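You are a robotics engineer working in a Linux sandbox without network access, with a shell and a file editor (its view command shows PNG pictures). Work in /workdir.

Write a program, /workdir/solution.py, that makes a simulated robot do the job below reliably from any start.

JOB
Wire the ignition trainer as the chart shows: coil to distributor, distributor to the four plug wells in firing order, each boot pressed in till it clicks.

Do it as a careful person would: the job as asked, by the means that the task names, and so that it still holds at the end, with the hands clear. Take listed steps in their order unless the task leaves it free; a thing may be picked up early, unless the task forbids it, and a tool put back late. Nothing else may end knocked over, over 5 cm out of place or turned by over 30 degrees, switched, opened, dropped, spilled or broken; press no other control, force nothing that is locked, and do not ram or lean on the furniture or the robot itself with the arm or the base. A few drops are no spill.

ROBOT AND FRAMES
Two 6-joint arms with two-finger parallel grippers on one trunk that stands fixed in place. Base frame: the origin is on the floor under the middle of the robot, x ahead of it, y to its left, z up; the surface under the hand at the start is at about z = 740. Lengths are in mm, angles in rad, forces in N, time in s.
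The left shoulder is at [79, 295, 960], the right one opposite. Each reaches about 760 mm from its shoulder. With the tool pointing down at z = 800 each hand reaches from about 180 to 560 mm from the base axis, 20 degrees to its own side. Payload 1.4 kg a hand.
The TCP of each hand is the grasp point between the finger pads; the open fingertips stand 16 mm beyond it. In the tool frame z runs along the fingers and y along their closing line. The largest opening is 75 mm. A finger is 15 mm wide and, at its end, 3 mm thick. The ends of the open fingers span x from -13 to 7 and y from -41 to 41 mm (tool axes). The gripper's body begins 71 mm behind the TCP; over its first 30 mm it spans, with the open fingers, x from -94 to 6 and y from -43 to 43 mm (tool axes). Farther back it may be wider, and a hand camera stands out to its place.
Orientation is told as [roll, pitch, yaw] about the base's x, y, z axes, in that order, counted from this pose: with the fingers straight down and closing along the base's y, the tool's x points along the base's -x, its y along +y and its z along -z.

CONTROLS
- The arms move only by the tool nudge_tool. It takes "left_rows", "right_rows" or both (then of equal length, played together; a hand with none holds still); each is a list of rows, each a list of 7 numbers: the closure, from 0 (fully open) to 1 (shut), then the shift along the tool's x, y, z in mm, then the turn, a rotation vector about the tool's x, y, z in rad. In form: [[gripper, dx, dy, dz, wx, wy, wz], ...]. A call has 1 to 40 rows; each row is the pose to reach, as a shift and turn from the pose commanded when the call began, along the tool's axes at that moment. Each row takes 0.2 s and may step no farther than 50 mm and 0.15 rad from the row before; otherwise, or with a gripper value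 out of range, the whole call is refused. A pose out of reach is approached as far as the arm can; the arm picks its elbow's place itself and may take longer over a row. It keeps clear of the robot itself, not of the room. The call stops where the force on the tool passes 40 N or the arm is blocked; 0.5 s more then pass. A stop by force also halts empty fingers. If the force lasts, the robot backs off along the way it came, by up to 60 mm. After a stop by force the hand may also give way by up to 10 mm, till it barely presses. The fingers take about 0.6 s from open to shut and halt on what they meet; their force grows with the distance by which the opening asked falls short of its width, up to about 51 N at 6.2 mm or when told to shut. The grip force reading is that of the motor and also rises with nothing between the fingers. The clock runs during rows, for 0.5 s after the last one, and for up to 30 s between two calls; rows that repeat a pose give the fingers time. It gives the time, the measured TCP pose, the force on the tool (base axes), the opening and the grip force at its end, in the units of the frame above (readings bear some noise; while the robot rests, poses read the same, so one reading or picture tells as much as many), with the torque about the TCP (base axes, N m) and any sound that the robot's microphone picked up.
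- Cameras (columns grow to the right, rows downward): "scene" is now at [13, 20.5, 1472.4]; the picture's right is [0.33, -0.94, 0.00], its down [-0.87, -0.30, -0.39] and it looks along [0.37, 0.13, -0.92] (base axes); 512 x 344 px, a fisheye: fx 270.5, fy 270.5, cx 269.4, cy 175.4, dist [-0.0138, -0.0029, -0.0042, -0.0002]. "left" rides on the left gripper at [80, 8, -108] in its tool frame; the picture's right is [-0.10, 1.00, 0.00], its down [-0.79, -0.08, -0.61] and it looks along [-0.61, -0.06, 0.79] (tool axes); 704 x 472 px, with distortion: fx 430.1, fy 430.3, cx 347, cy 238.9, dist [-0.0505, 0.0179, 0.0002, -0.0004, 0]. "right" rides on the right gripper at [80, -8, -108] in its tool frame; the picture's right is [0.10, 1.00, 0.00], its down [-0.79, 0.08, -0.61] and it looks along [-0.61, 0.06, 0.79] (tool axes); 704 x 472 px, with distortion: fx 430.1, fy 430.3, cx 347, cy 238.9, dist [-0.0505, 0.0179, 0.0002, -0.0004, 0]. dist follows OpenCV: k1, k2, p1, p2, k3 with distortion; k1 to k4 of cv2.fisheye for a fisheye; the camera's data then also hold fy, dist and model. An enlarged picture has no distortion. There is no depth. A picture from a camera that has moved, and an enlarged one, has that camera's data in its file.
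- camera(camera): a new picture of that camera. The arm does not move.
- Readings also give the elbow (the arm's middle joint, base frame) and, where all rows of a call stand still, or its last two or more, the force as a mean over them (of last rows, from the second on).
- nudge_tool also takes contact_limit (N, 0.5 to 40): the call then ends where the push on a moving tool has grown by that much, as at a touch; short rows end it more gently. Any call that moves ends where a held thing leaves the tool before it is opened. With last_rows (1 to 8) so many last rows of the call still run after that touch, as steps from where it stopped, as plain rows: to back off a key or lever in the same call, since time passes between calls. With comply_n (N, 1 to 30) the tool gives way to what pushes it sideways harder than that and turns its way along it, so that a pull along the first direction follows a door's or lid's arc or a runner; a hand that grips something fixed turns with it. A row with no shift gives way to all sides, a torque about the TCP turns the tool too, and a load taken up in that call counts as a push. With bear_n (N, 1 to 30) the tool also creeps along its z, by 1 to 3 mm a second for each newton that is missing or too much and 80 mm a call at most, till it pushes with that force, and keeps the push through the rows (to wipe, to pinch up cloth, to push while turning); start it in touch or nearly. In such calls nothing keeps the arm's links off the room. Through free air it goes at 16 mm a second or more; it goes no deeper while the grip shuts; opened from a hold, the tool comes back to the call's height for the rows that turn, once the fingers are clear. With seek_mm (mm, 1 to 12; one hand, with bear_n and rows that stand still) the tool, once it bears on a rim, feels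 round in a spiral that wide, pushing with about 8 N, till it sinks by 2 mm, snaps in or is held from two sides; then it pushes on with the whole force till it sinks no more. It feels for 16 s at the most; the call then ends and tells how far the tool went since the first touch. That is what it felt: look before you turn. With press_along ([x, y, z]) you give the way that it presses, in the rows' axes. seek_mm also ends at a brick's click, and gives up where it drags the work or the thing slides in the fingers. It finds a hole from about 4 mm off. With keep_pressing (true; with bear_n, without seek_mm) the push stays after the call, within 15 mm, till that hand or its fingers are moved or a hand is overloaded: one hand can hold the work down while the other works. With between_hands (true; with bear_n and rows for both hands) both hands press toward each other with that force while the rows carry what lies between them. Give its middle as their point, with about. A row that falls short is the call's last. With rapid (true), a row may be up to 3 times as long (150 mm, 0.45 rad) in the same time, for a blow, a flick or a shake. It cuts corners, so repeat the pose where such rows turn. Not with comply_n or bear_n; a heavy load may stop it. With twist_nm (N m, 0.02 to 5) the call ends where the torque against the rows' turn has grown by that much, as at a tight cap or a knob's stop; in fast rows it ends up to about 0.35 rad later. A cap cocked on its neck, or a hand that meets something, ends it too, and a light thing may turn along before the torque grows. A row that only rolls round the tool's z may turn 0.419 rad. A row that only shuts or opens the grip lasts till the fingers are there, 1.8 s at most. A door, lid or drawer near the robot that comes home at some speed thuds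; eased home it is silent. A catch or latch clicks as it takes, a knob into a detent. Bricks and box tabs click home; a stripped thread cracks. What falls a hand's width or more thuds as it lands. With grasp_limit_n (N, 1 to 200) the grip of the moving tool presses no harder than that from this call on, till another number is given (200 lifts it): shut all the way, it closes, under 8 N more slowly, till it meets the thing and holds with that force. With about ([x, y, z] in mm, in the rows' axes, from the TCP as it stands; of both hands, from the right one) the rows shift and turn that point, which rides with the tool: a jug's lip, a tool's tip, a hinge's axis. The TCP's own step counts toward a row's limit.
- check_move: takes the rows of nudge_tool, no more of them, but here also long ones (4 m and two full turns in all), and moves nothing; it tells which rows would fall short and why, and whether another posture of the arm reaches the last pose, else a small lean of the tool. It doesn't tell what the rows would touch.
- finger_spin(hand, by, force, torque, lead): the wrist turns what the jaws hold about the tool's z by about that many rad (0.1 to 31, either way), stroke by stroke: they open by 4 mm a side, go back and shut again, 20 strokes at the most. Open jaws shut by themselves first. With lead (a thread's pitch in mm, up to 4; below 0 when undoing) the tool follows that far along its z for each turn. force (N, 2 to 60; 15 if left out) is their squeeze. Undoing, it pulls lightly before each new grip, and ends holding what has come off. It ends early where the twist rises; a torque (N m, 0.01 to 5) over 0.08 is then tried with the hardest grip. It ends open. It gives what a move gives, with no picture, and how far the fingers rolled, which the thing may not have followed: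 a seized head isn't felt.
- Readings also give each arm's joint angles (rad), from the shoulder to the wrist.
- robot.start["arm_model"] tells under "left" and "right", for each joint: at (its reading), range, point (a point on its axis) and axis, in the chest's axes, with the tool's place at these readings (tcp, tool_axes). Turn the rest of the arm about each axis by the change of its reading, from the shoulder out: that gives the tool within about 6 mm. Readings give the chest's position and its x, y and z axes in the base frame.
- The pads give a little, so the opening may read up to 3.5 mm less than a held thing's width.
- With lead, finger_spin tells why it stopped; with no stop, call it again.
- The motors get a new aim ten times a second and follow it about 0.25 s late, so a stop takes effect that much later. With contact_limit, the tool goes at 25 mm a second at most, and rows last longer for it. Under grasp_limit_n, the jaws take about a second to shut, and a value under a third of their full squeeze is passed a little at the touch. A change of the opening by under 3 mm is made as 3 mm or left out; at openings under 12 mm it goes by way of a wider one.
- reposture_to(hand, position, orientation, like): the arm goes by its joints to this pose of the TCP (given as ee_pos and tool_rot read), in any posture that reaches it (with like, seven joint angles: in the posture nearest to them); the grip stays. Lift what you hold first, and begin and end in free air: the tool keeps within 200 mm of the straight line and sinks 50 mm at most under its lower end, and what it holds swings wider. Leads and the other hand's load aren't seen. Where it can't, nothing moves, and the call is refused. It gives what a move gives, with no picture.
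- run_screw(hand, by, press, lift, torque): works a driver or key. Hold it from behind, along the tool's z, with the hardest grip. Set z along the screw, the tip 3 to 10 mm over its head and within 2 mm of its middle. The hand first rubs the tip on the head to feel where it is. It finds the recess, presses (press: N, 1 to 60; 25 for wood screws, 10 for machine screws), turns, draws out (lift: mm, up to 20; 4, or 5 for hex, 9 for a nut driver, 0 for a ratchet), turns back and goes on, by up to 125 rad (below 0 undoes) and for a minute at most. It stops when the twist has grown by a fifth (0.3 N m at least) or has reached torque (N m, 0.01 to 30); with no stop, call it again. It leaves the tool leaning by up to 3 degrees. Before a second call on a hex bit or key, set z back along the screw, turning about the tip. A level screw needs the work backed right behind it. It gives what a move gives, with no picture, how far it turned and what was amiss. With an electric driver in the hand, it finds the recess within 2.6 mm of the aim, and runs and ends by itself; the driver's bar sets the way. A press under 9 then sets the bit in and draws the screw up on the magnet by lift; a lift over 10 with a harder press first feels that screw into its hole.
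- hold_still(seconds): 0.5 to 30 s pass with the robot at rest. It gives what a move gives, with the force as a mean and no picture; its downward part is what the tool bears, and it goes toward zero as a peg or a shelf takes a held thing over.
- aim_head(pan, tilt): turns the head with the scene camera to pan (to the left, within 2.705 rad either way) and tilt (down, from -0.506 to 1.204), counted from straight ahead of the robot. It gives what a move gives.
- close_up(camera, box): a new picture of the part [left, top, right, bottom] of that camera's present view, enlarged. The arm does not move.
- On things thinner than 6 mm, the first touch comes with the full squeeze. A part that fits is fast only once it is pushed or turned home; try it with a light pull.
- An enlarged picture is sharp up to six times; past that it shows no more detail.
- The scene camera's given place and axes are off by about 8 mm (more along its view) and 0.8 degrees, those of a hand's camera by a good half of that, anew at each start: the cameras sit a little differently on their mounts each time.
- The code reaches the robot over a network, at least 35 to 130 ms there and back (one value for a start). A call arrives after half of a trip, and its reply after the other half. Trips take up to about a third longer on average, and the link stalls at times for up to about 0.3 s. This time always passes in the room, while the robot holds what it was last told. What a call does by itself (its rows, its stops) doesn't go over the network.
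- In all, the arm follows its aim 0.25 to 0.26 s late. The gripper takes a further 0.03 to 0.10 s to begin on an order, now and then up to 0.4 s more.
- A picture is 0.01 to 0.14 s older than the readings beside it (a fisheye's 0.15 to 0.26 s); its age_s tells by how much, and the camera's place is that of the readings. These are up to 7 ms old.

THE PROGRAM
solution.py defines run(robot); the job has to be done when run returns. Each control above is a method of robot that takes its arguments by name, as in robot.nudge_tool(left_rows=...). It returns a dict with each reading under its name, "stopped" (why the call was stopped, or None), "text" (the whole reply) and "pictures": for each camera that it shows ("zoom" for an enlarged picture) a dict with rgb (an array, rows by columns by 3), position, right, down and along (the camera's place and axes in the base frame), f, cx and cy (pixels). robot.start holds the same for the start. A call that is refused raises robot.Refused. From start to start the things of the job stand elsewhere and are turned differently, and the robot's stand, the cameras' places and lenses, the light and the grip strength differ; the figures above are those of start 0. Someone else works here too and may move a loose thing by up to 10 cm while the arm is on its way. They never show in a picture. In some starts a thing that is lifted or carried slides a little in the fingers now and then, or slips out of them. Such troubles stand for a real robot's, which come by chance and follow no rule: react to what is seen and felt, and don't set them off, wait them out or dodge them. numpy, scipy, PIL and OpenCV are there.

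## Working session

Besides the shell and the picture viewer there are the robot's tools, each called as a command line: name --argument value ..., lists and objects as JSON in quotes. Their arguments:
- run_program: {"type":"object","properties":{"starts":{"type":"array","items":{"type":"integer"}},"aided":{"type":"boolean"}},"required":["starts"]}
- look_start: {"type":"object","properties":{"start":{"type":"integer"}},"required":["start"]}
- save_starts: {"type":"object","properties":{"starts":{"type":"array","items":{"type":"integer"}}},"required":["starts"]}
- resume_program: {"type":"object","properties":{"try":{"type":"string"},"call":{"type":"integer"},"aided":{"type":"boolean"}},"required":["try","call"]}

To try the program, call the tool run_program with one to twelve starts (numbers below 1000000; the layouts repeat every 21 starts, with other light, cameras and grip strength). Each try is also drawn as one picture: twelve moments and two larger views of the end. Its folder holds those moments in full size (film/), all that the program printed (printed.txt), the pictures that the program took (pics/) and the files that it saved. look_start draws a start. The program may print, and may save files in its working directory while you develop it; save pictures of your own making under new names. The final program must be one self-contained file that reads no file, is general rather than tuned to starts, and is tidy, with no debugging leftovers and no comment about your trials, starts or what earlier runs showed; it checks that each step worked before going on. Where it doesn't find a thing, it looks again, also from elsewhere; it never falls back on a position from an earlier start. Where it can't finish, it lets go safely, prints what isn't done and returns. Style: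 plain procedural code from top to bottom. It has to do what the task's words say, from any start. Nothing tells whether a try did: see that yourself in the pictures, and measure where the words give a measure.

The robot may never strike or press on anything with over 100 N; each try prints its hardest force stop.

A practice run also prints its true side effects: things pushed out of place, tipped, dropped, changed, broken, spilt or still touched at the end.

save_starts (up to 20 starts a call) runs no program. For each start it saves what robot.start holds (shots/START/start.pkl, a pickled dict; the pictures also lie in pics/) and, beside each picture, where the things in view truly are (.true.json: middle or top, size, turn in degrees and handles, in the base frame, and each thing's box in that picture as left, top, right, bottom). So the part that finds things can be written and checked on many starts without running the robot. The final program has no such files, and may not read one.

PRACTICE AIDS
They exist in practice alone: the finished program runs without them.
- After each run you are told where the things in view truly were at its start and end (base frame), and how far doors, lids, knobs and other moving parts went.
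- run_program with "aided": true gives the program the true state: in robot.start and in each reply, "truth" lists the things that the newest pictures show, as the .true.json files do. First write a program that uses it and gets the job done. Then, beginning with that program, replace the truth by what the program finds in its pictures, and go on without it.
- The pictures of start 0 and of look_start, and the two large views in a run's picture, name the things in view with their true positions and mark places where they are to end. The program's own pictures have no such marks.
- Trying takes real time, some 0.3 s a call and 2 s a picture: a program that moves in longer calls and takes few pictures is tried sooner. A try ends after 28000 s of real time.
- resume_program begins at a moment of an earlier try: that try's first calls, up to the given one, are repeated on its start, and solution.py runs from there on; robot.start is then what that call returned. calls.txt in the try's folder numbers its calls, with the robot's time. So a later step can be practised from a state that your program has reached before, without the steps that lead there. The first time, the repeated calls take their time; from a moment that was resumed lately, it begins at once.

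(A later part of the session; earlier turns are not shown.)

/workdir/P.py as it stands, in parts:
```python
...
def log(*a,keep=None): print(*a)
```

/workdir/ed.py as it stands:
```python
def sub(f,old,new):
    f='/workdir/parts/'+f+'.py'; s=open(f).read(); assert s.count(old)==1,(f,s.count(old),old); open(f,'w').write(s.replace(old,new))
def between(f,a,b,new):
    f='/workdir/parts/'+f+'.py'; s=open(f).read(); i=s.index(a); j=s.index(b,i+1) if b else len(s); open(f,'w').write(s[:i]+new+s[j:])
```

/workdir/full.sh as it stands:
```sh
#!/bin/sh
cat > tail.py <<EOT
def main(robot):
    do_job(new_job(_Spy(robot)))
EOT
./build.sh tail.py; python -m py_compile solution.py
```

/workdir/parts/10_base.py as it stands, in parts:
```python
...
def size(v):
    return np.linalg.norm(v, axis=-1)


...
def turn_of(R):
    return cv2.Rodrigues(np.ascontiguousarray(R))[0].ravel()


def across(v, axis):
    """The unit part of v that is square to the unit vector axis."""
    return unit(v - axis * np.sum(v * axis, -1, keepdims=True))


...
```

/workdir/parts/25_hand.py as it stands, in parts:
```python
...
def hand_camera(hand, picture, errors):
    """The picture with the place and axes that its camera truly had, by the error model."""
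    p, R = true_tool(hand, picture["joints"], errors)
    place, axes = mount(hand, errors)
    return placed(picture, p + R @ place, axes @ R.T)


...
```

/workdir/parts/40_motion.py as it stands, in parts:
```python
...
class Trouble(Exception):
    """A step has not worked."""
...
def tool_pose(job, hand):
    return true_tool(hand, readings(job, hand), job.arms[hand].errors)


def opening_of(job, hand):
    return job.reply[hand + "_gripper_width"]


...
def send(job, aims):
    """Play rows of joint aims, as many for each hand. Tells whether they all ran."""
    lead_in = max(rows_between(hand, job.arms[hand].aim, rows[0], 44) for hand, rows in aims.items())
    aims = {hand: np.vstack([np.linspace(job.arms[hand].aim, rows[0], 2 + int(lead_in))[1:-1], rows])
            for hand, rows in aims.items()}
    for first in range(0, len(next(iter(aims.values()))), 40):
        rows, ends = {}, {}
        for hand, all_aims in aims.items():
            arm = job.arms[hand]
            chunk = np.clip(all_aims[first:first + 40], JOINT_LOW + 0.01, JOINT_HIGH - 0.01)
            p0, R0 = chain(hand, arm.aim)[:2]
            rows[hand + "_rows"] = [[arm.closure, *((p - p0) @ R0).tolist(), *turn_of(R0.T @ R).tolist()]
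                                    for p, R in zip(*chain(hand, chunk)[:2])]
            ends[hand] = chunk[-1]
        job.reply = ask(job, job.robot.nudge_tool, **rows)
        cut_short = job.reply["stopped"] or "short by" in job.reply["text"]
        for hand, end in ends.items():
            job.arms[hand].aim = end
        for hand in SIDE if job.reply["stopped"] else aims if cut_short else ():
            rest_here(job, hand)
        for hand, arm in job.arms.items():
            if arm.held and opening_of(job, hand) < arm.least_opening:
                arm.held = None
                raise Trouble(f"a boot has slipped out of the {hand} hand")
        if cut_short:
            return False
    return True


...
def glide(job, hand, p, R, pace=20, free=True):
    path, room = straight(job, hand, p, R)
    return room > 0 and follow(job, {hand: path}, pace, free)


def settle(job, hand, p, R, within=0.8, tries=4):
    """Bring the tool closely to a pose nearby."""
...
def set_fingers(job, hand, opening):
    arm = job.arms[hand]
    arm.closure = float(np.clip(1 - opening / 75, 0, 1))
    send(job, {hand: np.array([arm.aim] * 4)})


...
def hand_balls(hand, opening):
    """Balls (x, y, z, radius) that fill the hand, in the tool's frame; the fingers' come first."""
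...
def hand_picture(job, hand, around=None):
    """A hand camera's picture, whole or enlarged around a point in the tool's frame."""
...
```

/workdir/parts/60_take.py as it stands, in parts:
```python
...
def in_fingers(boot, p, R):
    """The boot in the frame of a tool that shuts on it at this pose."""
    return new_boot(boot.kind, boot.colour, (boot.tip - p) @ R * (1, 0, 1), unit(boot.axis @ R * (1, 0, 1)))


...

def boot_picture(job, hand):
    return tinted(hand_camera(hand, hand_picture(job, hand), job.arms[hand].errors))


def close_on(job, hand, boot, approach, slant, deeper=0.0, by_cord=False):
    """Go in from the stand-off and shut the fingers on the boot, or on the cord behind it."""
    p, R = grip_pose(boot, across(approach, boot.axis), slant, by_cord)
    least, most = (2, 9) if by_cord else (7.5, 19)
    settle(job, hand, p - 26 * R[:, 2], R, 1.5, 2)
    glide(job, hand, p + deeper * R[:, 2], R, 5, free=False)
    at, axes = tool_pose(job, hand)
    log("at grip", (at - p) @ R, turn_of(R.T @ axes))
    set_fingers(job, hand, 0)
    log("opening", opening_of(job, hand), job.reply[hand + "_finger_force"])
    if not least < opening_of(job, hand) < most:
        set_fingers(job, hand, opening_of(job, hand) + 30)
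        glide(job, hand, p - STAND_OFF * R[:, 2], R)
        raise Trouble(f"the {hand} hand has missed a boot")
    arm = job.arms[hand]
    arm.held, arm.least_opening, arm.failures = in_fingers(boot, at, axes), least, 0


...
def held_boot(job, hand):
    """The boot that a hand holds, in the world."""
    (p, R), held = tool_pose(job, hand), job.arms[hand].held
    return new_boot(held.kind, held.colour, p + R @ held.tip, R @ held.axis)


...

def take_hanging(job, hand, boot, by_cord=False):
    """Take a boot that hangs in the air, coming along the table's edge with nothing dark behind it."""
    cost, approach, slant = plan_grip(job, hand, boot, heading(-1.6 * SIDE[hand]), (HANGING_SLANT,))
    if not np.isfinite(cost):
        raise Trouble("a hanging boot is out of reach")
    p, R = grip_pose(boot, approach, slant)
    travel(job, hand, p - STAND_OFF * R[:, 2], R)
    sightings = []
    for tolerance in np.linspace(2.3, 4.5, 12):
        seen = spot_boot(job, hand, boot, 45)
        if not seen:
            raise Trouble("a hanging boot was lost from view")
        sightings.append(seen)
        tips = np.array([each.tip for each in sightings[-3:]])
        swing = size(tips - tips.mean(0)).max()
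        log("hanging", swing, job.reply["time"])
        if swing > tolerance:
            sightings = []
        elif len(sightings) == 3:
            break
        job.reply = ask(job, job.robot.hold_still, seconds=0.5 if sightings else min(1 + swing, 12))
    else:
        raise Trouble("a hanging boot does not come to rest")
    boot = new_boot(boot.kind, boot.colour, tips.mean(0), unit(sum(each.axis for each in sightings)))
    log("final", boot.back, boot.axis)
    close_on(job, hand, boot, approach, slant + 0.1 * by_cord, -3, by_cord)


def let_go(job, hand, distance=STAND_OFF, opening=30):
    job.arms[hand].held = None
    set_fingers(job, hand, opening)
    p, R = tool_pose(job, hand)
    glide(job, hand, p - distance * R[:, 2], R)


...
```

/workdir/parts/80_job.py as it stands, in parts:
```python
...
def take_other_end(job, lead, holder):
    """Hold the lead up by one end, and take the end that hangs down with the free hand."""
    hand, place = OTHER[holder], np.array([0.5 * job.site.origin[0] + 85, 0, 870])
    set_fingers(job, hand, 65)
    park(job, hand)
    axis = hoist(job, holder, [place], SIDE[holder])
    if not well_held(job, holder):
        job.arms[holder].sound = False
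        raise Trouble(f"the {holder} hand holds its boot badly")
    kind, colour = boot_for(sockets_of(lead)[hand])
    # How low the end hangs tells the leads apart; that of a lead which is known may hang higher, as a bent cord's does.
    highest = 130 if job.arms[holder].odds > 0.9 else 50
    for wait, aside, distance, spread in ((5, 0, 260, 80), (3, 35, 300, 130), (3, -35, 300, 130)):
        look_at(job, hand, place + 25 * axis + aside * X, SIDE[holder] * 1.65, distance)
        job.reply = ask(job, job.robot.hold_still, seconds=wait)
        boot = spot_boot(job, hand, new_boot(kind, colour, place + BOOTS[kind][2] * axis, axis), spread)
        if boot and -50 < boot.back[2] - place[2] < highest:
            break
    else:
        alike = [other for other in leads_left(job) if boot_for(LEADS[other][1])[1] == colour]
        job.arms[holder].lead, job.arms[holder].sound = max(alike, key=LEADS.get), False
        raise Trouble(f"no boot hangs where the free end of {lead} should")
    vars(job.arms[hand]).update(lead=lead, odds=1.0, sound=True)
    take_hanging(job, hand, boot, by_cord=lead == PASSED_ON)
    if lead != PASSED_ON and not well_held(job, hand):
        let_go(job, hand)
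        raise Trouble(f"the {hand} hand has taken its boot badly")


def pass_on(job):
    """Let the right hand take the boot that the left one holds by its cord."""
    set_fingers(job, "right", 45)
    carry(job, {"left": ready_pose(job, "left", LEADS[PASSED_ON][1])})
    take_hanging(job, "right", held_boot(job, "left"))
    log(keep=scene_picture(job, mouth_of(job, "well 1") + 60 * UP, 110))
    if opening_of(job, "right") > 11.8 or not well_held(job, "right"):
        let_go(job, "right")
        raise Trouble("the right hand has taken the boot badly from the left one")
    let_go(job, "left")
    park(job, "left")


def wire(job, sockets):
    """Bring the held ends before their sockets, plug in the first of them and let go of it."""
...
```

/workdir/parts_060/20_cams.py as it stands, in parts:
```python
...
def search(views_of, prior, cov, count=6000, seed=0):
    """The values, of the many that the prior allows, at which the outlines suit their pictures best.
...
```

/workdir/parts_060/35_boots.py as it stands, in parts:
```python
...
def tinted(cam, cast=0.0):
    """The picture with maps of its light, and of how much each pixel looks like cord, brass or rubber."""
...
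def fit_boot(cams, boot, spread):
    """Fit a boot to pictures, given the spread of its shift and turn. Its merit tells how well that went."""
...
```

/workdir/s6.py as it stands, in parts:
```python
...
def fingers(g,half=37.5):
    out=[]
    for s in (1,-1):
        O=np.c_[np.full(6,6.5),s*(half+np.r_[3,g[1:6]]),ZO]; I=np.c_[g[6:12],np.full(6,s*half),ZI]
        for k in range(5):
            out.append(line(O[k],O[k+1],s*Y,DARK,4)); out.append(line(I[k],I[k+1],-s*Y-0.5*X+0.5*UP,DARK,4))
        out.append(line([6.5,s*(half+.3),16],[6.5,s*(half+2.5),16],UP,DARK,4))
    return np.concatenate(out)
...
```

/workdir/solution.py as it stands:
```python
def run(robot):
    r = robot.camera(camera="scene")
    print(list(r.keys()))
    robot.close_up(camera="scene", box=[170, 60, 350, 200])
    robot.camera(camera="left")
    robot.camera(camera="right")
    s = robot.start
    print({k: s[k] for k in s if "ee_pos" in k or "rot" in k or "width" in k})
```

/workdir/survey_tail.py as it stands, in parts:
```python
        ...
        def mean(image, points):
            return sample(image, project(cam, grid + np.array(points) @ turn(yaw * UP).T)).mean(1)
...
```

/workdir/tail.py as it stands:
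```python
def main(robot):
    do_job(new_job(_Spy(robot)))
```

View /workdir/v/m.png

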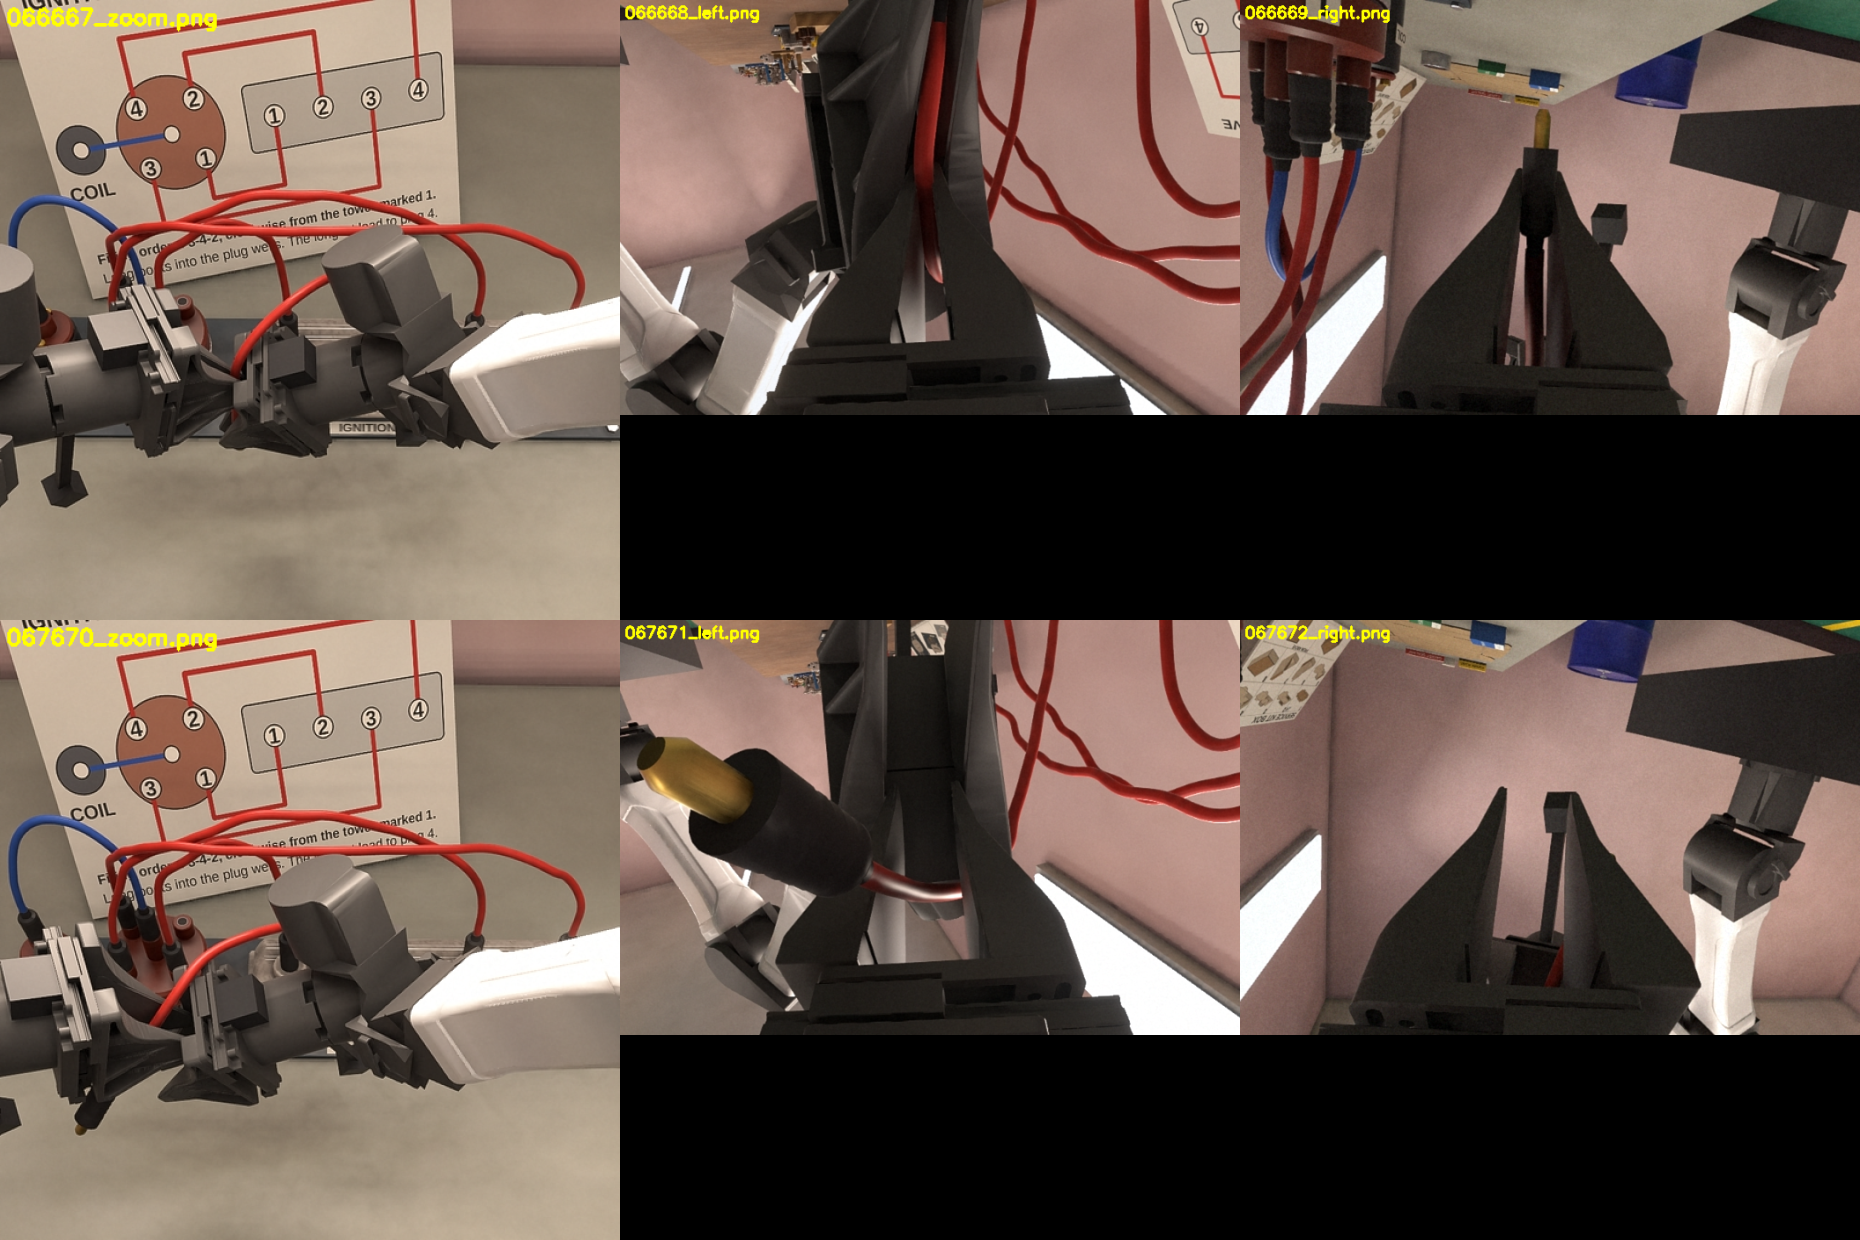

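```bash
cd /workdir && cat > a5.py <<'EOF'
from P import *
import re,sys
def nums(s): return np.array([float(v) for v in re.findall(r'-?\d+\.?\d*(?:e-?\d+)?',s)])
for f in sorted(sum([glob.glob(f'runs/{r}_*/log.txt') for r in sys.argv[1:]],[])):
    L=open(f).read().splitlines()
    for i,l in enumerate(L):
        if "STEP lead 2 ['left']" in l:
            J=[j for j in range(i+1,len(L)) if 'STEP' in L[j]]; seg=L[i+1:J[0] if J else None]
            sp=[s for s in seg if ' spot ' in s]; 
            if not sp or not any('held right' in s for s in seg): continue
            first=nums(sp[0].split('spot')[1].split('[k')[0]); 
            hr=[s for s in seg if 'grip right' in s]; op=[s for s in seg if 'opening' in s]; hh=[s for s in seg if 'held right' in s]
            print(f.split('/')[1],first,hr[0][-14:] if hr else '',op[0][-11:],nums(hh[0].split('right')[1])[4])
EOF
python a5.py 058 059 060; grep -n "STEP lead 2 \['right'\]" -A32 runs/060_start224/log.txt | head -60 | cut -c1-150
```

```text
058_start210 [ 0.84 -8.18 10.08  2.78 -0.02 -0.05 -1.  ] ight 7.58 3.3   10.4 51.6  63.76
058_start211 [ 0.97 -8.22 10.46  1.86 -0.03 -0.02 -1.  ] ght 4.11 6.22   10.3 57.9  65.67
058_start212 [ 0.84 -8.9  12.16 -0.07 -0.04 -0.04 -1.  ] ght 3.84 2.77   10.6 54.3  64.96
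058_start213 [ 0.96 -6.28  1.69  2.34 -0.06  0.02 -1.  ] ht 13.96 0.34   10.4 56.6  67.54
058_start214 [  0.84 -10.03  15.78   1.78  -0.03  -0.03  -1.  ] ight 1.3 5.84   10.3 52.2  62.4
058_start215 [ 0.98 -3.19 23.88  1.62  0.04  0.14 -0.99] ght 6.92 5.72   10.5 50.2  63.84
058_start216 [ 0.99 -1.53 14.34  2.26 -0.01 -0.03 -1.  ] ght 7.71 4.56   10.4 53.9  67.57
059_start217 [ 0.98 -8.32 13.97 -0.15 -0.03  0.02 -1.  ] ght 3.73 4.45   10.4 57.2  62.14
059_start218 [ 0.98 -6.62  5.41  0.85 -0.05  0.01 -1.  ] ight 6.57 1.6   10.5 55.1  66.05
059_start219 [ 0.97 -9.56  8.65  2.07 -0.05 -0.   -1.  ] ight 4.9 4.99   10.2 57.2  65.74
059_start220 [ 0.98 -4.87  1.87  2.21 -0.03  0.04 -1.  ] ht 12.51 1.85   10.2 60.2  67.89
059_start221 [ 1.   -9.53  2.91  0.75 -0.05  0.02 -1.  ] ht 7.72 -0.71   10.2 54.9  65.96
059_start222 [ 0.96 -6.69 -1.43  1.98 -0.03 -0.01 -1.  ] ght 0.26 8.25   10.4 55.6  66.27
059_start223 [  0.98 -10.54  14.38  -0.03  -0.03  -0.03  -1.  ] ght 0.62 5.49   10.1 57.0  65.6
060_start224 [ 0.98 -6.27  8.94 -0.18 -0.04  0.03 -1.  ] ght 6.91 0.91   10.6 50.8  65.42
060_start225 [ 0.84 -8.67 12.78  2.89 -0.03 -0.04 -1.  ] ght 2.48 3.73   10.5 51.1  63.18
060_start226 [  0.99 -10.43  18.21   0.74  -0.03  -0.05  -1.  ] ht -0.01 4.33   10.6 49.7  64.4
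060_start226 [ 0.97 -7.39  6.89 -0.58 -0.04 -0.03 -1.  ] ght 5.21 2.83   10.6 50.2  65.34
060_start227 [ 0.99 -6.99  4.97 -0.18 -0.04  0.   -1.  ] ight 9.3 0.33   10.3 50.9  66.13
060_start228 [ 0.98 -6.98 12.98 -1.08 -0.04 -0.02 -1.  ] ght 6.23 3.33   10.5 52.8  65.33
060_start229 [  0.98 -10.75  13.88   1.65  -0.01  -0.05  -1.  ] ght 3.88 5.14   10.2 59.0  64.11
060_start230 [  0.98 -11.33   8.2    1.4   -0.03  -0.03  -1.  ] ght 4.96 2.62   10.6 55.8  65.8
384: 431 STEP lead 2 ['right'] 737.7 
385- 432 hoist 0.32 [ 364.99 -197.5  1153.76] [-0.01  0.12 -0.99] [ 0.63 -0.02 -0.78] 0.26 
386- 432 haul 0.0 49.65 9.57 [  9.57 140.34] 0.05 
387- 435 held right 0.6 [37.43  1.23 26.42] 65.32 -0.03 0.58 10.6 [k119]
388- 435 grip right 9.22 2.22 
389- 438 spot 0.97 [ -9.26 -11.32   2.28] [-0.01  0.14 -0.99] [k120]
390- 440 spot 0.98 [1.88 5.16 1.43] [-0.01  0.11 -0.99] [k121]
391- 440 hanging 0.0 762.6 
392- 442 spot 0.98 [1.9  5.51 1.5 ] [-0.01  0.11 -0.99] [k122]
393- 442 hanging 0.13 764.0 
394- 444 spot 0.98 [1.96 6.29 1.7 ] [-0.01  0.11 -0.99] [k123]
395- 444 hanging 0.46 765.4 
396- 444 final [350.89  -5.67 873.83] [-0.01  0.11 -0.99] 
397- 446 at grip [-0.8  -0.39 -2.28] [ 0.  0. -0.] 
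398- 447 opening 5.6 51.6 
399- 447 STEP lead 2 ['left', 'right'] 772.6 
400- 450 held right 0.87 [37.48  0.18 26.75] 66.0 0.0 0.35 10.6 [k124]
401- 450 grip right 10.06 2.03 
402- 450 CHECKPOINT frontwell2 
403- 455 held right 0.77 [37.5   0.12 26.67] 65.88 -0.0 0.0 16.5 [k125]
404- 455 trainer 0.73 0.77 [ 0.29 -1.   -0.68] [k126]
405- 455   well 2 above [-0.54 -1.23 18.87] tilt [ 0.3 -0.1] wind [ 3 -5 -2 -4  2  1] droop [ 2 -4 -2 -5  1  1] 785 
406- 458 held right 0.78 [37.47  0.15 26.7 ] 65.97 -0.0 0.0 16.5 [k127]
407- 458 trainer 0.61 0.66 [ 2.39  0.41 -0.81] [k128]
408- 458   well 2 hover [ 6.28 -0.12  6.85] tilt [-0.1  0.2] wind [ 3 -7 -2 -4  5  2] droop [ 2 -5 -2 -5  3  2] 787 
409- 461 aim [1.23 1.67 0.54] 
410- 462 held right 0.89 [37.43  0.17 26.75] 65.95 -0.0 -0.0 16.5 
411- 462 trainer 0.61 0.61 [ 0.46  0.18 -0.05] [k129]
412- 462   well 2 low [ 4.27 -0.92  5.69] tilt [ 0.  -0.2] wind [ 1 -5 -4 -5  1  1] droop [ 2 -5 -2 -4  1  1] 792 
413- 463 aim [0.82 0.62] 
414- 465 trainer 0.31 0.35 [0. 0. 0.] [k130]
415- 465   well 2 down [ 2.27 -0.08 -2.91] tilt [-0.7  0.1] wind [ 1  0 -5  6 -1  0] droop [ 2 -5 -2 -5  1  1] 796 
416- 466   ! nudge_tool None ['heard: snap'] 
--
435: 489 STEP lead 2 ['right'] 838.0 
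436- 492 held right 0.89 [29.09  0.19 17.61] 66.72 0.01 0.37 10.6 [k137]
437- 492 grip right 5.09 1.67 
438- 492 CHECKPOINT fronttower2 
439- 498 held right 0.91 [28.06  0.22 19.94] 65.3 0.0 0.0 16.5 [k138]
440- 498 trainer 0.63 0.72 [-1.26 -4.33 -4.15] [k139]
441- 498   tower 2 above [-4.22 -2.39 12.32] tilt [ 0.3 -0.1] wind [  2  -4 -10 -46   3  -1] droop [  1  -4  -9 -43   3  -1] 850 
442- 501 held right 0.92 [28.06  0.25 19.97] 65.32 0.0 0.0 16.5 [k140]
443- 501 trainer 0.69 0.66 [ 0.03 -0.57 -0.46] [k141]
444- 501   tower 2 hover [ 1.42 -3.24  8.43] tilt [ 0.2 -0. ] wind [  6  -4 -15 -31   2  -2] droop [  3  -4 -12 -35   3  -1] 853 
445- 508 aim [2.15 1.   0.98 0.94 0.84] 
446- 509 held right 0.94 [28.07  0.24 19.95] 65.34 0.0 0.0 16.5 
447- 509 trainer 0.61 0.65 [1.03 0.51 0.63] [k142]
448- 509   tower 2 low [ 2.76 -1.01  7.98] tilt [0.2 0.2] wind [  7  -2 -12 -27  -4  -4] droop [  5  -3 -12 -29  -2  -2] 863 
449- 514 aim [2.64 2.4  2.36 2.14 1.96] 
450- 515 held right 0.94 [28.07  0.23 19.97] 65.33 0.0 0.0 16.5 
451- 515 trainer 0.66 0.67 [ 0.39 -0.12 -0.27] [k143]
452- 515   tower 2 low [ 1.92 -0.57  7.02] tilt [-0.2  0.4] wind [  7  -1 -10  -9  -2  -6] droop [  5  -3 -12 -10  -2  -2] 870 
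453- 520 aim [1.21 0.89 1.16 0.93 0.84] 
454- 522 trainer 0.73 0.77 [-0.08 -0.04  0.52] [k144]
455- 522   tower 2 down [2.43 0.03 2.04] tilt [-0.4  0.4] wind [ 6  6 -8  8 -2 -5] droop [  5   3 -12  -2  -2  -2] 879 
456- 524 trainer 0.73 0.77 [-0.09 -0.36  0.13] [k145]
457- 524   tower 2 down [1.6  0.15 1.27] tilt [-0.7  0.5] wind [ 5 -3 -5  7 -1 -5] droop [  5   0 -12   4  -2  -2] 881 
458- 526 trainer 0.83 0.82 [-0.06  0.31 -0.25] [k146]
459- 526   tower 2 down [-0.16  0.27 -0.08] tilt [-1.2  0.5] wind [ 6 -1 -7  6  1 -4] droop [  5   0 -12   4  -2  -2] 882 
460- 528 trainer 0.76 0.84 [0.35 0.2  0.32] [k147]
```

```bash
cd /workdir && cat parts/35_boots.py; cat > a6.py <<'EOF'
from P import *
import re,sys
def nums(s): return np.array([float(v) for v in re.findall(r'-?\d+\.?\d*(?:e-?\d+)?',s)])
rows={}
for f in sorted(sum([glob.glob(f'runs/{r}_*/log.txt') for r in sys.argv[1:]],[])):
    L=open(f).read().splitlines()
    for i,l in enumerate(L):
        if ' final ' in l and i+4<len(L):
            seg=L[i+1:i+6]; step=[s for s in L[:i] if 'STEP' in s][-1].split('STEP')[1].split(']')[0]
            g=[s for s in seg if re.search(r'\d grip ',s)]; h=[s for s in seg if ' held ' in s]; a=[s for s in seg if 'at grip' in s]
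            if g and h and not any('STEP' in s for s in seg[:seg.index(g[0])]):
                rows.setdefault(step,[]).append(np.r_[nums(g[0])[1:3],nums(h[0].split('held')[1])[4],nums(a[0])[1:4]])
for k,v in sorted(rows.items()):
    v=np.array(v); print(k,len(v),'depth,behind,slant,at',v.mean(0),'sd',v.std(0),'min',v.min(0)[:3],'max',v.max(0)[:3])
EOF
python a6.py 058 059 060
```

```text
# ---------------------------------------------------------------- boots in pictures

def ramp(values, low, high):
    return np.clip((values - low) / (high - low), 0, 1).astype(np.float32)


def tinted(cam, cast=0.0):
    """The picture with maps of its light, and of how much each pixel looks like cord, brass or rubber."""
    r, g, b = np.moveaxis(cam["tones"] - cast, -1, 0)
    red, blue = ramp(r - g, 0.55, 0.85), ramp(b - r, 0.4, 0.7)
    brass = ramp(g - b, 0.1, 0.25) * ramp(r - b, 0.25, 0.45) * (1 - red)
    light = np.max([r, g, b], 0).astype(np.float32)
    level = np.percentile(light, 65)
    return dict(cam, red=red, blue=blue, brass=brass, light=light,
                rubber=ramp(level - light, 0.3, 0.55) * (1 - red) * (1 - blue))


def new_boot(kind, colour, tip, axis):
    """A boot; its axis runs from its back, where the cord enters, to its tip."""
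    return SimpleNamespace(kind=kind, colour=colour, tip=tip, axis=axis, back=tip - BOOTS[kind][2] * axis)


def boot_merit(cams, boots):
    """How much the pictures look like each of many boots, from 0 to 1."""
    def look(name, alongs, asides=(0,)):
        along, aside = np.array(list(itertools.product(alongs, asides)), float).T[:, :, None]
        places = boots.back[:, None] + along * boots.axis[:, None] + aside * side[:, None]
        return sample(cam[name], project(cam, places))

    nose, radius, length = BOOTS[boots.kind]
    body, snout = np.linspace(3, length - nose - 3, 4), length - nose + np.array([0.3, 0.7]) * nose
    merit = 1.0
    for cam in cams:
        side = unit(np.cross(boots.axis, boots.back - cam["position"]))
        cord = np.sort(look(boots.colour, (-9, -13, -18, -23), (-1.5, 1.5)), 1)[:, 3:].mean(1)
        dark = np.c_[look("rubber", body, (-7, 0, 7)), look("rubber", (-3.5,), (-2, 2))].mean(1)
        front = look("brass" if boots.kind == "short" else "rubber", snout, (2 - radius, radius - 2)).mean(1)
        level = np.median(look("light", body, (-4, 4)), 1)[:, None]
        around = np.c_[look("light", body, (-11, 11)), look("light", snout, (-radius - 3, radius + 3)),
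                       look("light", (length + 3,), (-2, 2)), look("light", (-5,), (-8, 8))]
        around = ramp(around - level, 0.1, 0.5).mean(1)
        merit = merit * (0.05 + 0.95 * cord) * dark ** 2 * (0.1 + 0.9 * front) * (0.2 + 0.8 * around)
    return merit ** (1 / len(cams))


def boot_outline(boot, eye, shown=99.0):
    """A boot's edges as seen from the eye, as far back as it is shown behind its nose."""
    def face(back, r, tone, angles, outward):
        centre = tip - back * axis
        edges = arc(centre, r, tone, np.array(angles), side, toward * np.sign((centre - eye) @ outward))
        edges[:, 2] = outward
        return edges

    nose, radius, length = BOOTS[boot.kind]
    tip, axis, tone = boot.tip, boot.axis, BRASS if boot.kind == "short" else DARK
    toward = across(eye - tip, axis)
    side, corners = np.cross(axis, toward), np.linspace(0.3, np.arccos((radius + 0.7) / 8.9), 3)
    corners = np.r_[corners, np.pi - corners]
    parts = [flanks(eye, tip - 3.5 * axis, tip - (nose - 1.5) * axis, radius, tone, 6),
             flanks(eye, tip - (nose + 1) * axis, tip - min(length - 3, nose + shown) * axis, 8.95, DARK, 8),
             face(0, radius - 1.7, tone, np.r_[0.8:2.34:4j], axis), face(nose, 8.9, DARK, corners, axis)]
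    if boot.kind == "short" or shown < length:
        # Only the edge at the nose's root tells a boot that leans toward the eye from one that leans away.
        shoulder, span = tip - nose * axis, np.linspace(1.5 - radius, radius - 1.5, int(radius) + (boot.kind == "long"))
        root = radius if (eye - shoulder) @ axis > 0 else 8.9
        parts.append(arc(shoulder, root, DARK if boot.kind == "short" else -DARK, np.arccos(span / root), side, toward))
        parts[-1][:, 2] = axis
    if shown > length:
        parts += [face(length, 7.5, DARK, corners[[1, 4]], -axis),
                  flanks(eye, tip - (length + 8) * axis, tip - (length + 13) * axis, 4, ANY, 2)]
    return np.concatenate(parts)


def moved_boot(boot, values):
    """The boot, or as many as there are values, after a shift of its middle and a small turn about it."""
    half, axis = BOOTS[boot.kind][2] / 2, unit(boot.axis + np.cross(values[..., 3:], boot.axis))
    return new_boot(boot.kind, boot.colour, boot.tip + values[..., :3] + half * (axis - boot.axis), axis)


def fit_boot(cams, boot, spread):
    """Fit a boot to pictures, given the spread of its shift and turn. Its merit tells how well that went."""
    def views_of(values):
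        return [(cam, boot_outline(moved_boot(boot, values), cam["position"])) for cam in cams]

    dice, best = np.random.default_rng(0), np.zeros((30, 6))
    for scale in (1.0, 0.5, 0.3, 0.15):
        draws = np.vstack([best, *(best + scale * dice.standard_normal((60, 30, 6)))])
        merit = boot_merit(cams, moved_boot(boot, draws * spread)) - 0.004 * np.sum(draws ** 2, 1)
        best = draws[np.argsort(-merit)[:30]]
    reach = np.clip(1.6 * cams[0]["f"] / ((boot.tip - cams[0]["position"]) @ cams[0]["along"]), 2, 6)
    values, _, fit = adjust(views_of, np.zeros(6), np.diag(spread) ** 2, best[0] * spread, (reach, reach, 2, 2), 0.8)
    boot = moved_boot(boot, values)
    boot.merit = np.sqrt(max(merit.max(), 0) * fit)
    return boot


def fit_held(cams, boot, narrowed, spread):
    """Fit a held boot, which the fingers have narrowed by about that share, to pictures in the tool's frame.

    spread is that of its shift along itself, across the fingers and out of them, of its pitch and
    its lean, and of the narrowing."""
    def moved(values):
        return moved_boot(boot, np.r_[values[:3] @ axes, values[3:5] @ axes[1:]])

    def views_of(values):
        edges = boot_outline(moved(values), cams[0]["position"], 9)
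        edges[:, 0, 1] -= (edges[:, 0, 1] - moved(values).tip[1]) * (narrowed + values[5])
        return [(cam, edges) for cam in cams]

    axes, cov, fits = np.array([boot.axis, Y, np.cross(boot.axis, Y)]), np.diag(spread) ** 2, []
    for pitch in (-spread[3], 0.0, spread[3]):
        start = search(views_of, np.r_[0, 0, 0, pitch, 0, 0], cov * np.diag([1, 1, 1, 0.1, 1, 1]), 3000)[0]
        values = adjust(views_of, np.zeros(6), cov, start, (6, 4, 3, 2), 0.7)[0]
        fits.append((np.mean([support(views_of(values), within) for within in (0.5, 1.0, 1.5)]), values))
    merit, values = max(fits, key=lambda fit: fit[0] - 0.01 * np.sum((fit[1] / spread) ** 2))
    boot = moved(values)
    boot.merit, boot.narrowed = merit, narrowed + values[5]
    return boot
 coil lead ['left' 21 depth,behind,slant,at [ 9.41  1.49 66.68 -0.23 -0.02 -2.91] sd [3.2  2.31 1.76 1.13 0.77 0.56] min [ 3.5  -2.72 63.97] max [17.18  5.9  70.34]
 lead 1 ['left' 2 depth,behind,slant,at [ 9.91  0.63 65.48 -0.28 -1.42 -3.15] sd [0.59 1.58 0.64 0.64 0.61 0.42] min [ 9.31 -0.95 64.85] max [10.5   2.2  66.12]
 lead 1 ['right' 19 depth,behind,slant,at [ 9.27 -0.18 66.48  0.96 -0.47 -3.12] sd [3.14 1.86 1.05 1.05 0.91 0.69] min [ 4.91 -3.74 64.79] max [14.69  3.   68.34]
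 lead 2 ['left' 22 depth,behind,slant,at [ 5.49  3.54 65.23 -0.52 -0.38 -2.99] sd [3.53 2.18 1.5  1.08 0.86 0.41] min [-0.01 -0.71 62.14] max [13.96  8.25 67.89]
 lead 3 ['left' 19 depth,behind,slant,at [ 9.19  0.83 66.28 -0.36 -0.19 -3.01] sd [4.   1.69 1.44 0.89 1.03 0.42] min [-1.56 -1.78 62.19] max [14.62  4.22 68.91]
 lead 3 ['right' 2 depth,behind,slant,at [ 8.72  0.08 65.56  0.37 -1.07 -3.09] sd [0.97 1.2  0.04 0.72 0.21 0.38] min [ 7.75 -1.12 65.52] max [ 9.69  1.28 65.6 ]
 lead 4 ['left' 19 depth,behind,slant,at [ 9.25  1.45 66.92 -0.79 -0.13 -3.13] sd [6.51 2.62 1.1  1.83 1.54 0.61] min [-8.31 -2.61 65.47] max [21.92  7.96 69.19]
 lead 4 ['right' 3 depth,behind,slant,at [ 5.5   3.15 66.28 -1.74  1.01 -3.03] sd [0.81 1.25 1.29 0.34 0.05 0.41] min [ 4.75  1.61 64.77] max [ 6.62  4.68 67.93]
```

```bash
cd /workdir && python - <<'EOF'
from ed import *
sub('60_take','''def boot_picture(job, hand):
    return tinted(hand_camera(hand, hand_picture(job, hand), job.arms[hand].errors))
''','''def boot_picture(job, hand, boot=None):
    """The hand camera's picture in the world, whole or enlarged around a boot."""
    p, R = tool_pose(job, hand)
    around = boot and ((boot.tip + boot.back) / 2 - 5 * boot.axis - p) @ R
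    return tinted(hand_camera(hand, hand_picture(job, hand, around), job.arms[hand].errors))
''')
sub('60_take','''    settle(job, hand, p - 26 * R[:, 2], R, 1.5, 2)
    glide(job, hand, p + deeper * R[:, 2], R, 5, free=False)
    at, axes = tool_pose(job, hand)
    log("at grip", (at - p) @ R, turn_of(R.T @ axes))
    set_fingers(job, hand, 0)
    log("opening", opening_of(job, hand), job.reply[hand + "_finger_force"])
    if not least < opening_of(job, hand) < most:
        set_fingers(job, hand, opening_of(job, hand) + 30)
        glide(job, hand, p - STAND_OFF * R[:, 2], R)
        raise Trouble(f"the {hand} hand has missed a boot")
    arm = job.arms[hand]
    arm.held, arm.least_opening, arm.failures = in_fingers(boot, at, axes), least, 0
''','''    arm = job.arms[hand]
    settle(job, hand, p - 26 * R[:, 2], R, 1.5, 2)
    # A cord may curve away from the fingers.
    for farther in (0, 11, 22) if by_cord else (0,):
        glide(job, hand, p + (deeper + farther) * R[:, 2], R, 5, free=False)
        at, axes = tool_pose(job, hand)
        log("at grip", (at - p) @ R, turn_of(R.T @ axes))
        set_fingers(job, hand, 0)
        log("opening", opening_of(job, hand), job.reply[hand + "_finger_force"])
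        if least < opening_of(job, hand) < most:
            arm.held, arm.least_opening, arm.failures = in_fingers(boot, at, axes), least, 0
            return
        set_fingers(job, hand, opening_of(job, hand) + 30)
    glide(job, hand, p - STAND_OFF * R[:, 2], R)
    raise Trouble(f"the {hand} hand has missed a boot")
''')
sub('60_take','''    log("final", boot.back, boot.axis)
    close_on(job, hand, boot, approach, slant + 0.1 * by_cord, -3, by_cord)
''','''    cam = boot_picture(job, hand, boot)
    closely = fit_boot([cam], boot, np.r_[[5.0] * 3, [0.07] * 3])
    log("closely", closely.merit, (closely.back - boot.back) @ R, closely.axis - boot.axis, keep=(cam, closely))
    log("final", boot.back, boot.axis)
    close_on(job, hand, closely if closely.merit > 0.5 else boot, approach, slant + steeper, -3, by_cord)
''')
sub('60_take','def take_hanging(job, hand, boot, by_cord=False):','def take_hanging(job, hand, boot, steeper=0.0, by_cord=False):')
sub('80_job','take_hanging(job, hand, boot, by_cord=lead == PASSED_ON)','take_hanging(job, hand, boot, 0.1 * (lead == PASSED_ON), lead == PASSED_ON)')
sub('80_job','''    take_hanging(job, "right", held_boot(job, "left"))
''','''    take_hanging(job, "right", held_boot(job, "left"), 0.04)
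    log("gap", hands_gap(job))  # dev
''')
sub('80_job','''        let_go(job, "right")
        raise Trouble("the right hand has taken the boot badly from the left one")
    let_go(job, "left")
''','''        let_go(job, "right")
        raise Trouble("the right hand has taken the boot badly from the left one")
    # The left fingertips may lie between the roots of the right fingers, so they draw back before they open.
    p, R = tool_pose(job, "left")
    glide(job, "left", p - 22 * across(R[:, 2], UP) - 5 * UP, R, 10, free=False)
    let_go(job, "left")
''')
EOF
cat build.sh; cat dev*.py | head -80; cat res.sh resm.sh
```

```text
#!/bin/sh
# build.sh tail.py : dev build
cat parts/[0-9]*.py devlog.py $1 > solution.py
from lib import *
class Bot:
    def __init__(s,robot):
        s.robot=robot; s.r=robot.start; s.g={h:1-s.r[h+'_gripper_width']/75 if s.r[h+'_finger_force']<5 else 1 for h in SIDE}; s.log=[]
        s.g={h:float(np.clip(v,0,1)) for h,v in s.g.items()}
    def call(s,name,**k):
        r=getattr(s.robot,name)(**k)
        if 'left_ee_pos' in r: s.r=r
        s.log.append((name,k,{a:b for a,b in r.items() if a!='pictures'}))
        return r
    def say(s,h,tag=''):
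        r=s.r; ex=[l for l in r['text'].split('\n') if not l.startswith(('left','right','chest','head','time'))]
        print(tag,r['time'],h,r[h+'_ee_pos'],np.round(np.degrees(r[h+'_tool_rot']),1),'F',r[h+'_contact_force'],'w',r[h+'_gripper_width'],r[h+'_finger_force'],r['stopped'],ex)
    def move(s,h,p,R=None,g=None,step=40,astep=0.12,hold=0,**k):
        p0,Ra=pose(s.r,h)
        if g is not None: s.g[h]=g
        rw=rows(p0,Ra,np.array(p,float),Ra if R is None else R,s.g[h],step,astep)
        rw+=[rw[-1]]*hold
        return s.call('nudge_tool',**{h+'_rows':rw},**k)
    def shift(s,h,d,**k):
        return s.move(h,pose(s.r,h)[0]+d,**k)
    def grip(s,h,g,**k):
        s.g[h]=g; return s.call('nudge_tool',**{h+'_rows':[[g,0,0,0,0,0,0]]*3},**k)
    def pic(s,cam): return s.call('camera',camera=cam)['pictures'][cam]
    def zoom(s,cam,uv,half):
        return s.call('close_up',camera=cam,box=[int(uv[0]-half),int(uv[1]-half),int(uv[0]+half),int(uv[1]+half)])['pictures']['zoom']
    def save(s): pickle.dump(s.log,open('log.pkl','wb'))
def boots(r):
    T=r['truth']; T=T['things'] if isinstance(T,dict) else T
    return [t for t in T if 'boot' in t['name']]
def nearest(r,p):
    return min(boots(r),key=lambda t:np.linalg.norm(np.array(t['centre'])-p))
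BAND=np.array([7,10,9,11,10,6])/1000
class Bot2(Bot):
    def __init__(s,robot):
        super().__init__(robot); s.cmd={h:pose(s.r,h) for h in SIDE}
        s.lead={h:np.array([-BAND,BAND]) for h in SIDE}
    def q(s,h): return ik(h,*pose(s.r,h))[0]
    def play(s,h,poses,step=40,astep=0.12,**k):
        p0,Ra=s.cmd[h]; path=[]; p,R=p0,Ra
        for p1,R1 in poses:
            w=logr(R.T@R1); n=int(max(1,np.ceil(np.linalg.norm(p1-p)/step),np.ceil(np.linalg.norm(w)/astep)))
            path+=[(p+(p1-p)*(i+1)/n,R@rotv(w*(i+1)/n)) for i in range(n)]; p,R=p1,R1
        for i in range(0,len(path),40):
            p0,Ra=s.cmd[h]
            r=s.call('nudge_tool',**{h+'_rows':[[float(s.g[h]),*map(float,Ra.T@(p-p0)),*map(float,logr(Ra.T@R))] for p,R in path[i:i+40]]},**k)
            s.cmd[h]=path[i:i+40][-1]
            if r['stopped']: s.say(h,'STOP'); s.cmd[h]=pose(r,h); break
        return r
    def go(s,h,p,R,g=None,**k):
        if g is not None: s.g[h]=g
        return s.play(h,[(np.array(p,float),R)],**k)
    def fine(s,h,p,R,n=3,tol=0.6,verbose=False):
        qd=ik(h,np.array(p,float),R)[0]; L=s.lead[h]
        for i in range(n):
            q=s.q(h); d=qd-q; e=pose(s.r,h)[0]-p
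            if np.linalg.norm(e)<tol and np.abs(d).max()<0.006: break
            mid=L.mean(0); add=np.where(d>0.001,L[1],np.where(d<-0.001,L[0],mid))
            s.play(h,[chain(h,qd+add)[:2]]*3+[chain(h,qd+mid)[:2]])
            q2=s.q(h); got=qd+add-q2
            for j in range(6):
                if abs(d[j])>0.001:
                    k=int(d[j]>0)
                    L[k,j]+=0.7*(got[j]-L[k,j])
            if verbose: print('  fine',i,np.round(pose(s.r,h)[0]-p,1),np.round((q2-qd)*1000).astype(int),np.round(L*1000).astype(int).tolist())
STIFF=np.array([80,80,80,10,10,10.])
def pushed(h,p,R,F,tip=np.zeros(3)):
    q=ik(h,p,R)[0]; J=jac(h,q); tau=(J[:3].T@F+J[3:].T@np.cross(tip,F))/1000
    return chain(h,q+tau/STIFF)[:2]


import sys as _sys, pickle as _pickle, time as _time
_sys.path.insert(0,'/workdir')
np.set_printoptions(precision=2,suppress=True,linewidth=200)
_LOG=open('log.txt','w'); _N=[0]; _JOB=[None]
def _strip(o):
    if isinstance(o,dict): return {k:_strip(v) for k,v in o.items() if k not in('smooth','tones')}
    if isinstance(o,(list,tuple)): return [_strip(v) for v in o]
    return o
def log(*a,keep=None):
#!/bin/sh
# res.sh RUN CP : build a dev program that resumes from a checkpoint
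f=$(ls /workdir/runs/$1*/cp_$2*.pkl | head -1)
cat > tail.py <<EOT
def main(robot):
    robot=_Spy(robot); job=restore(robot,'$f')
    ${3:-do_job(job)}
EOT
./build.sh tail.py; python -c "
import pickle;print('$f',pickle.load(open('$f','rb'))[0])"; python -m py_compile solution.py
#!/bin/sh
# resm.sh RUN:CP ... : dev program that resumes from the checkpoint that belongs to the start in its cwd
d=""
for a in "$@"; do f=$(ls /workdir/runs/${a%%:*}/cp_${a##*:}*.pkl | head -1); s=${a%%:*}; s=${s##*start}; d="$d$s:'$f',"; python -c "
import pickle;print('${a%%:*}',pickle.load(open('$f','rb'))[0])"; done
cat > tail.py <<EOT
def main(robot):
    import os,re
    robot=_Spy(robot); job=restore(robot,{$d}[int(re.search(r'start(\d+)',os.getcwd()).group(1))])
    vars(job.arms['right']).update(lead='lead 2',sound=True) if job.arms['right'].lead is None and job.arms['right'].held else 0
    do_job(job)
EOT
./build.sh tail.py; python -m py_compile solution.py
```

```bash
cd /workdir && cat devlog.py; cat >> devlog.py <<'EOF'
def hands_gap(job):
    """dev: left fingertips in the right tool's frame, and the least gap between the hands' balls"""
    (pl,Rl),(pr,Rr)=tool_pose(job,'left'),tool_pose(job,'right')
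    a,b=hand_balls('left',opening_of(job,'left')),hand_balls('right',opening_of(job,'right'))
    A,B=pl+a[:,:3]@Rl.T,pr+b[:,:3]@Rr.T
    return (pl+Rl@(0,0,16)-pr)@Rr, round(float((size(A[:,None]-B)-a[:,3:]-b[:,3]).min()),1)
EOF
./full.sh
```

```text
import sys as _sys, pickle as _pickle, time as _time
_sys.path.insert(0,'/workdir')
np.set_printoptions(precision=2,suppress=True,linewidth=200)
_LOG=open('log.txt','w'); _N=[0]; _JOB=[None]
def _strip(o):
    if isinstance(o,dict): return {k:_strip(v) for k,v in o.items() if k not in('smooth','tones')}
    if isinstance(o,(list,tuple)): return [_strip(v) for v in o]
    return o
def log(*a,keep=None):
    tag=''
    if keep is not None:
        tag=f'[k{len(_KEPT)}]'; _pickle.dump(_strip(keep),open(f'k{len(_KEPT)}.pkl','wb')); _KEPT.append(0)
    print(f'{_N[0]:4d}',*[round(float(v),2) if isinstance(v,(float,np.floating)) else v for v in a],tag,file=_LOG,flush=True)
_KEPT=[]
class _Spy:
    def __init__(s,r): s._r=r; s.start=r.start; s.Refused=r.Refused
    def __getattr__(s,n):
        def f(**k):
            _N[0]+=1; r=getattr(s._r,n)(**k)
            if 'left_ee_pos' in r:
                ex=[l for l in r['text'].split('\n') if not l.startswith(('left_','right_','chest','head','time','left joints allow','right joints allow','stops so far'))]
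                if ex or r['stopped']: log('  !',n,r['stopped'],ex)
            return r
        return f
def checkpoint(job,name):
    d={k:v for k,v in vars(job).items() if k not in('robot','head_poses')}; _pickle.dump((_N[0],_strip(d)),open(f'cp_{name}.pkl','wb')); log('CHECKPOINT',name)
def restore(robot,path):
    n,d=_pickle.load(open(path,'rb')); _N[0]=n; j=new_job(robot); d.pop('reply')
    for h in SIDE: d['arms'][h]=SimpleNamespace(**{**vars(j.arms[h]),**vars(d['arms'][h])})
    vars(j).update(d); j.seated=set(j.seated); return j
def run(robot):
    import traceback
    try: main(robot)
    except Exception: log(traceback.format_exc()[-900:]); print('EXCEPTION')
def truth(job,pat='boot',cam='scene'):
    r=job.robot.camera(camera=cam); T=r.get('truth') or []
    T=T.get('things',T) if isinstance(T,dict) else T
    return [t for t in T if pat in t['name']]
def where(job,hand,socket,tag):
    b=held_boot(job,hand); way=way_into(job,socket); d=b.tip-mouth_of(job,socket)
    log(' ',socket,tag,np.array([d@way,d@np.cross(UP,way),d[2]]),'tilt',np.degrees([b.axis@way,b.axis@np.cross(UP,way)]).round(1),'wind',np.round(1000*(job.arms[hand].aim-readings(job,hand))).astype(int),'droop',np.round(1000*job.arms[hand].slack[:,0]).astype(int),round(job.reply['time']))
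```

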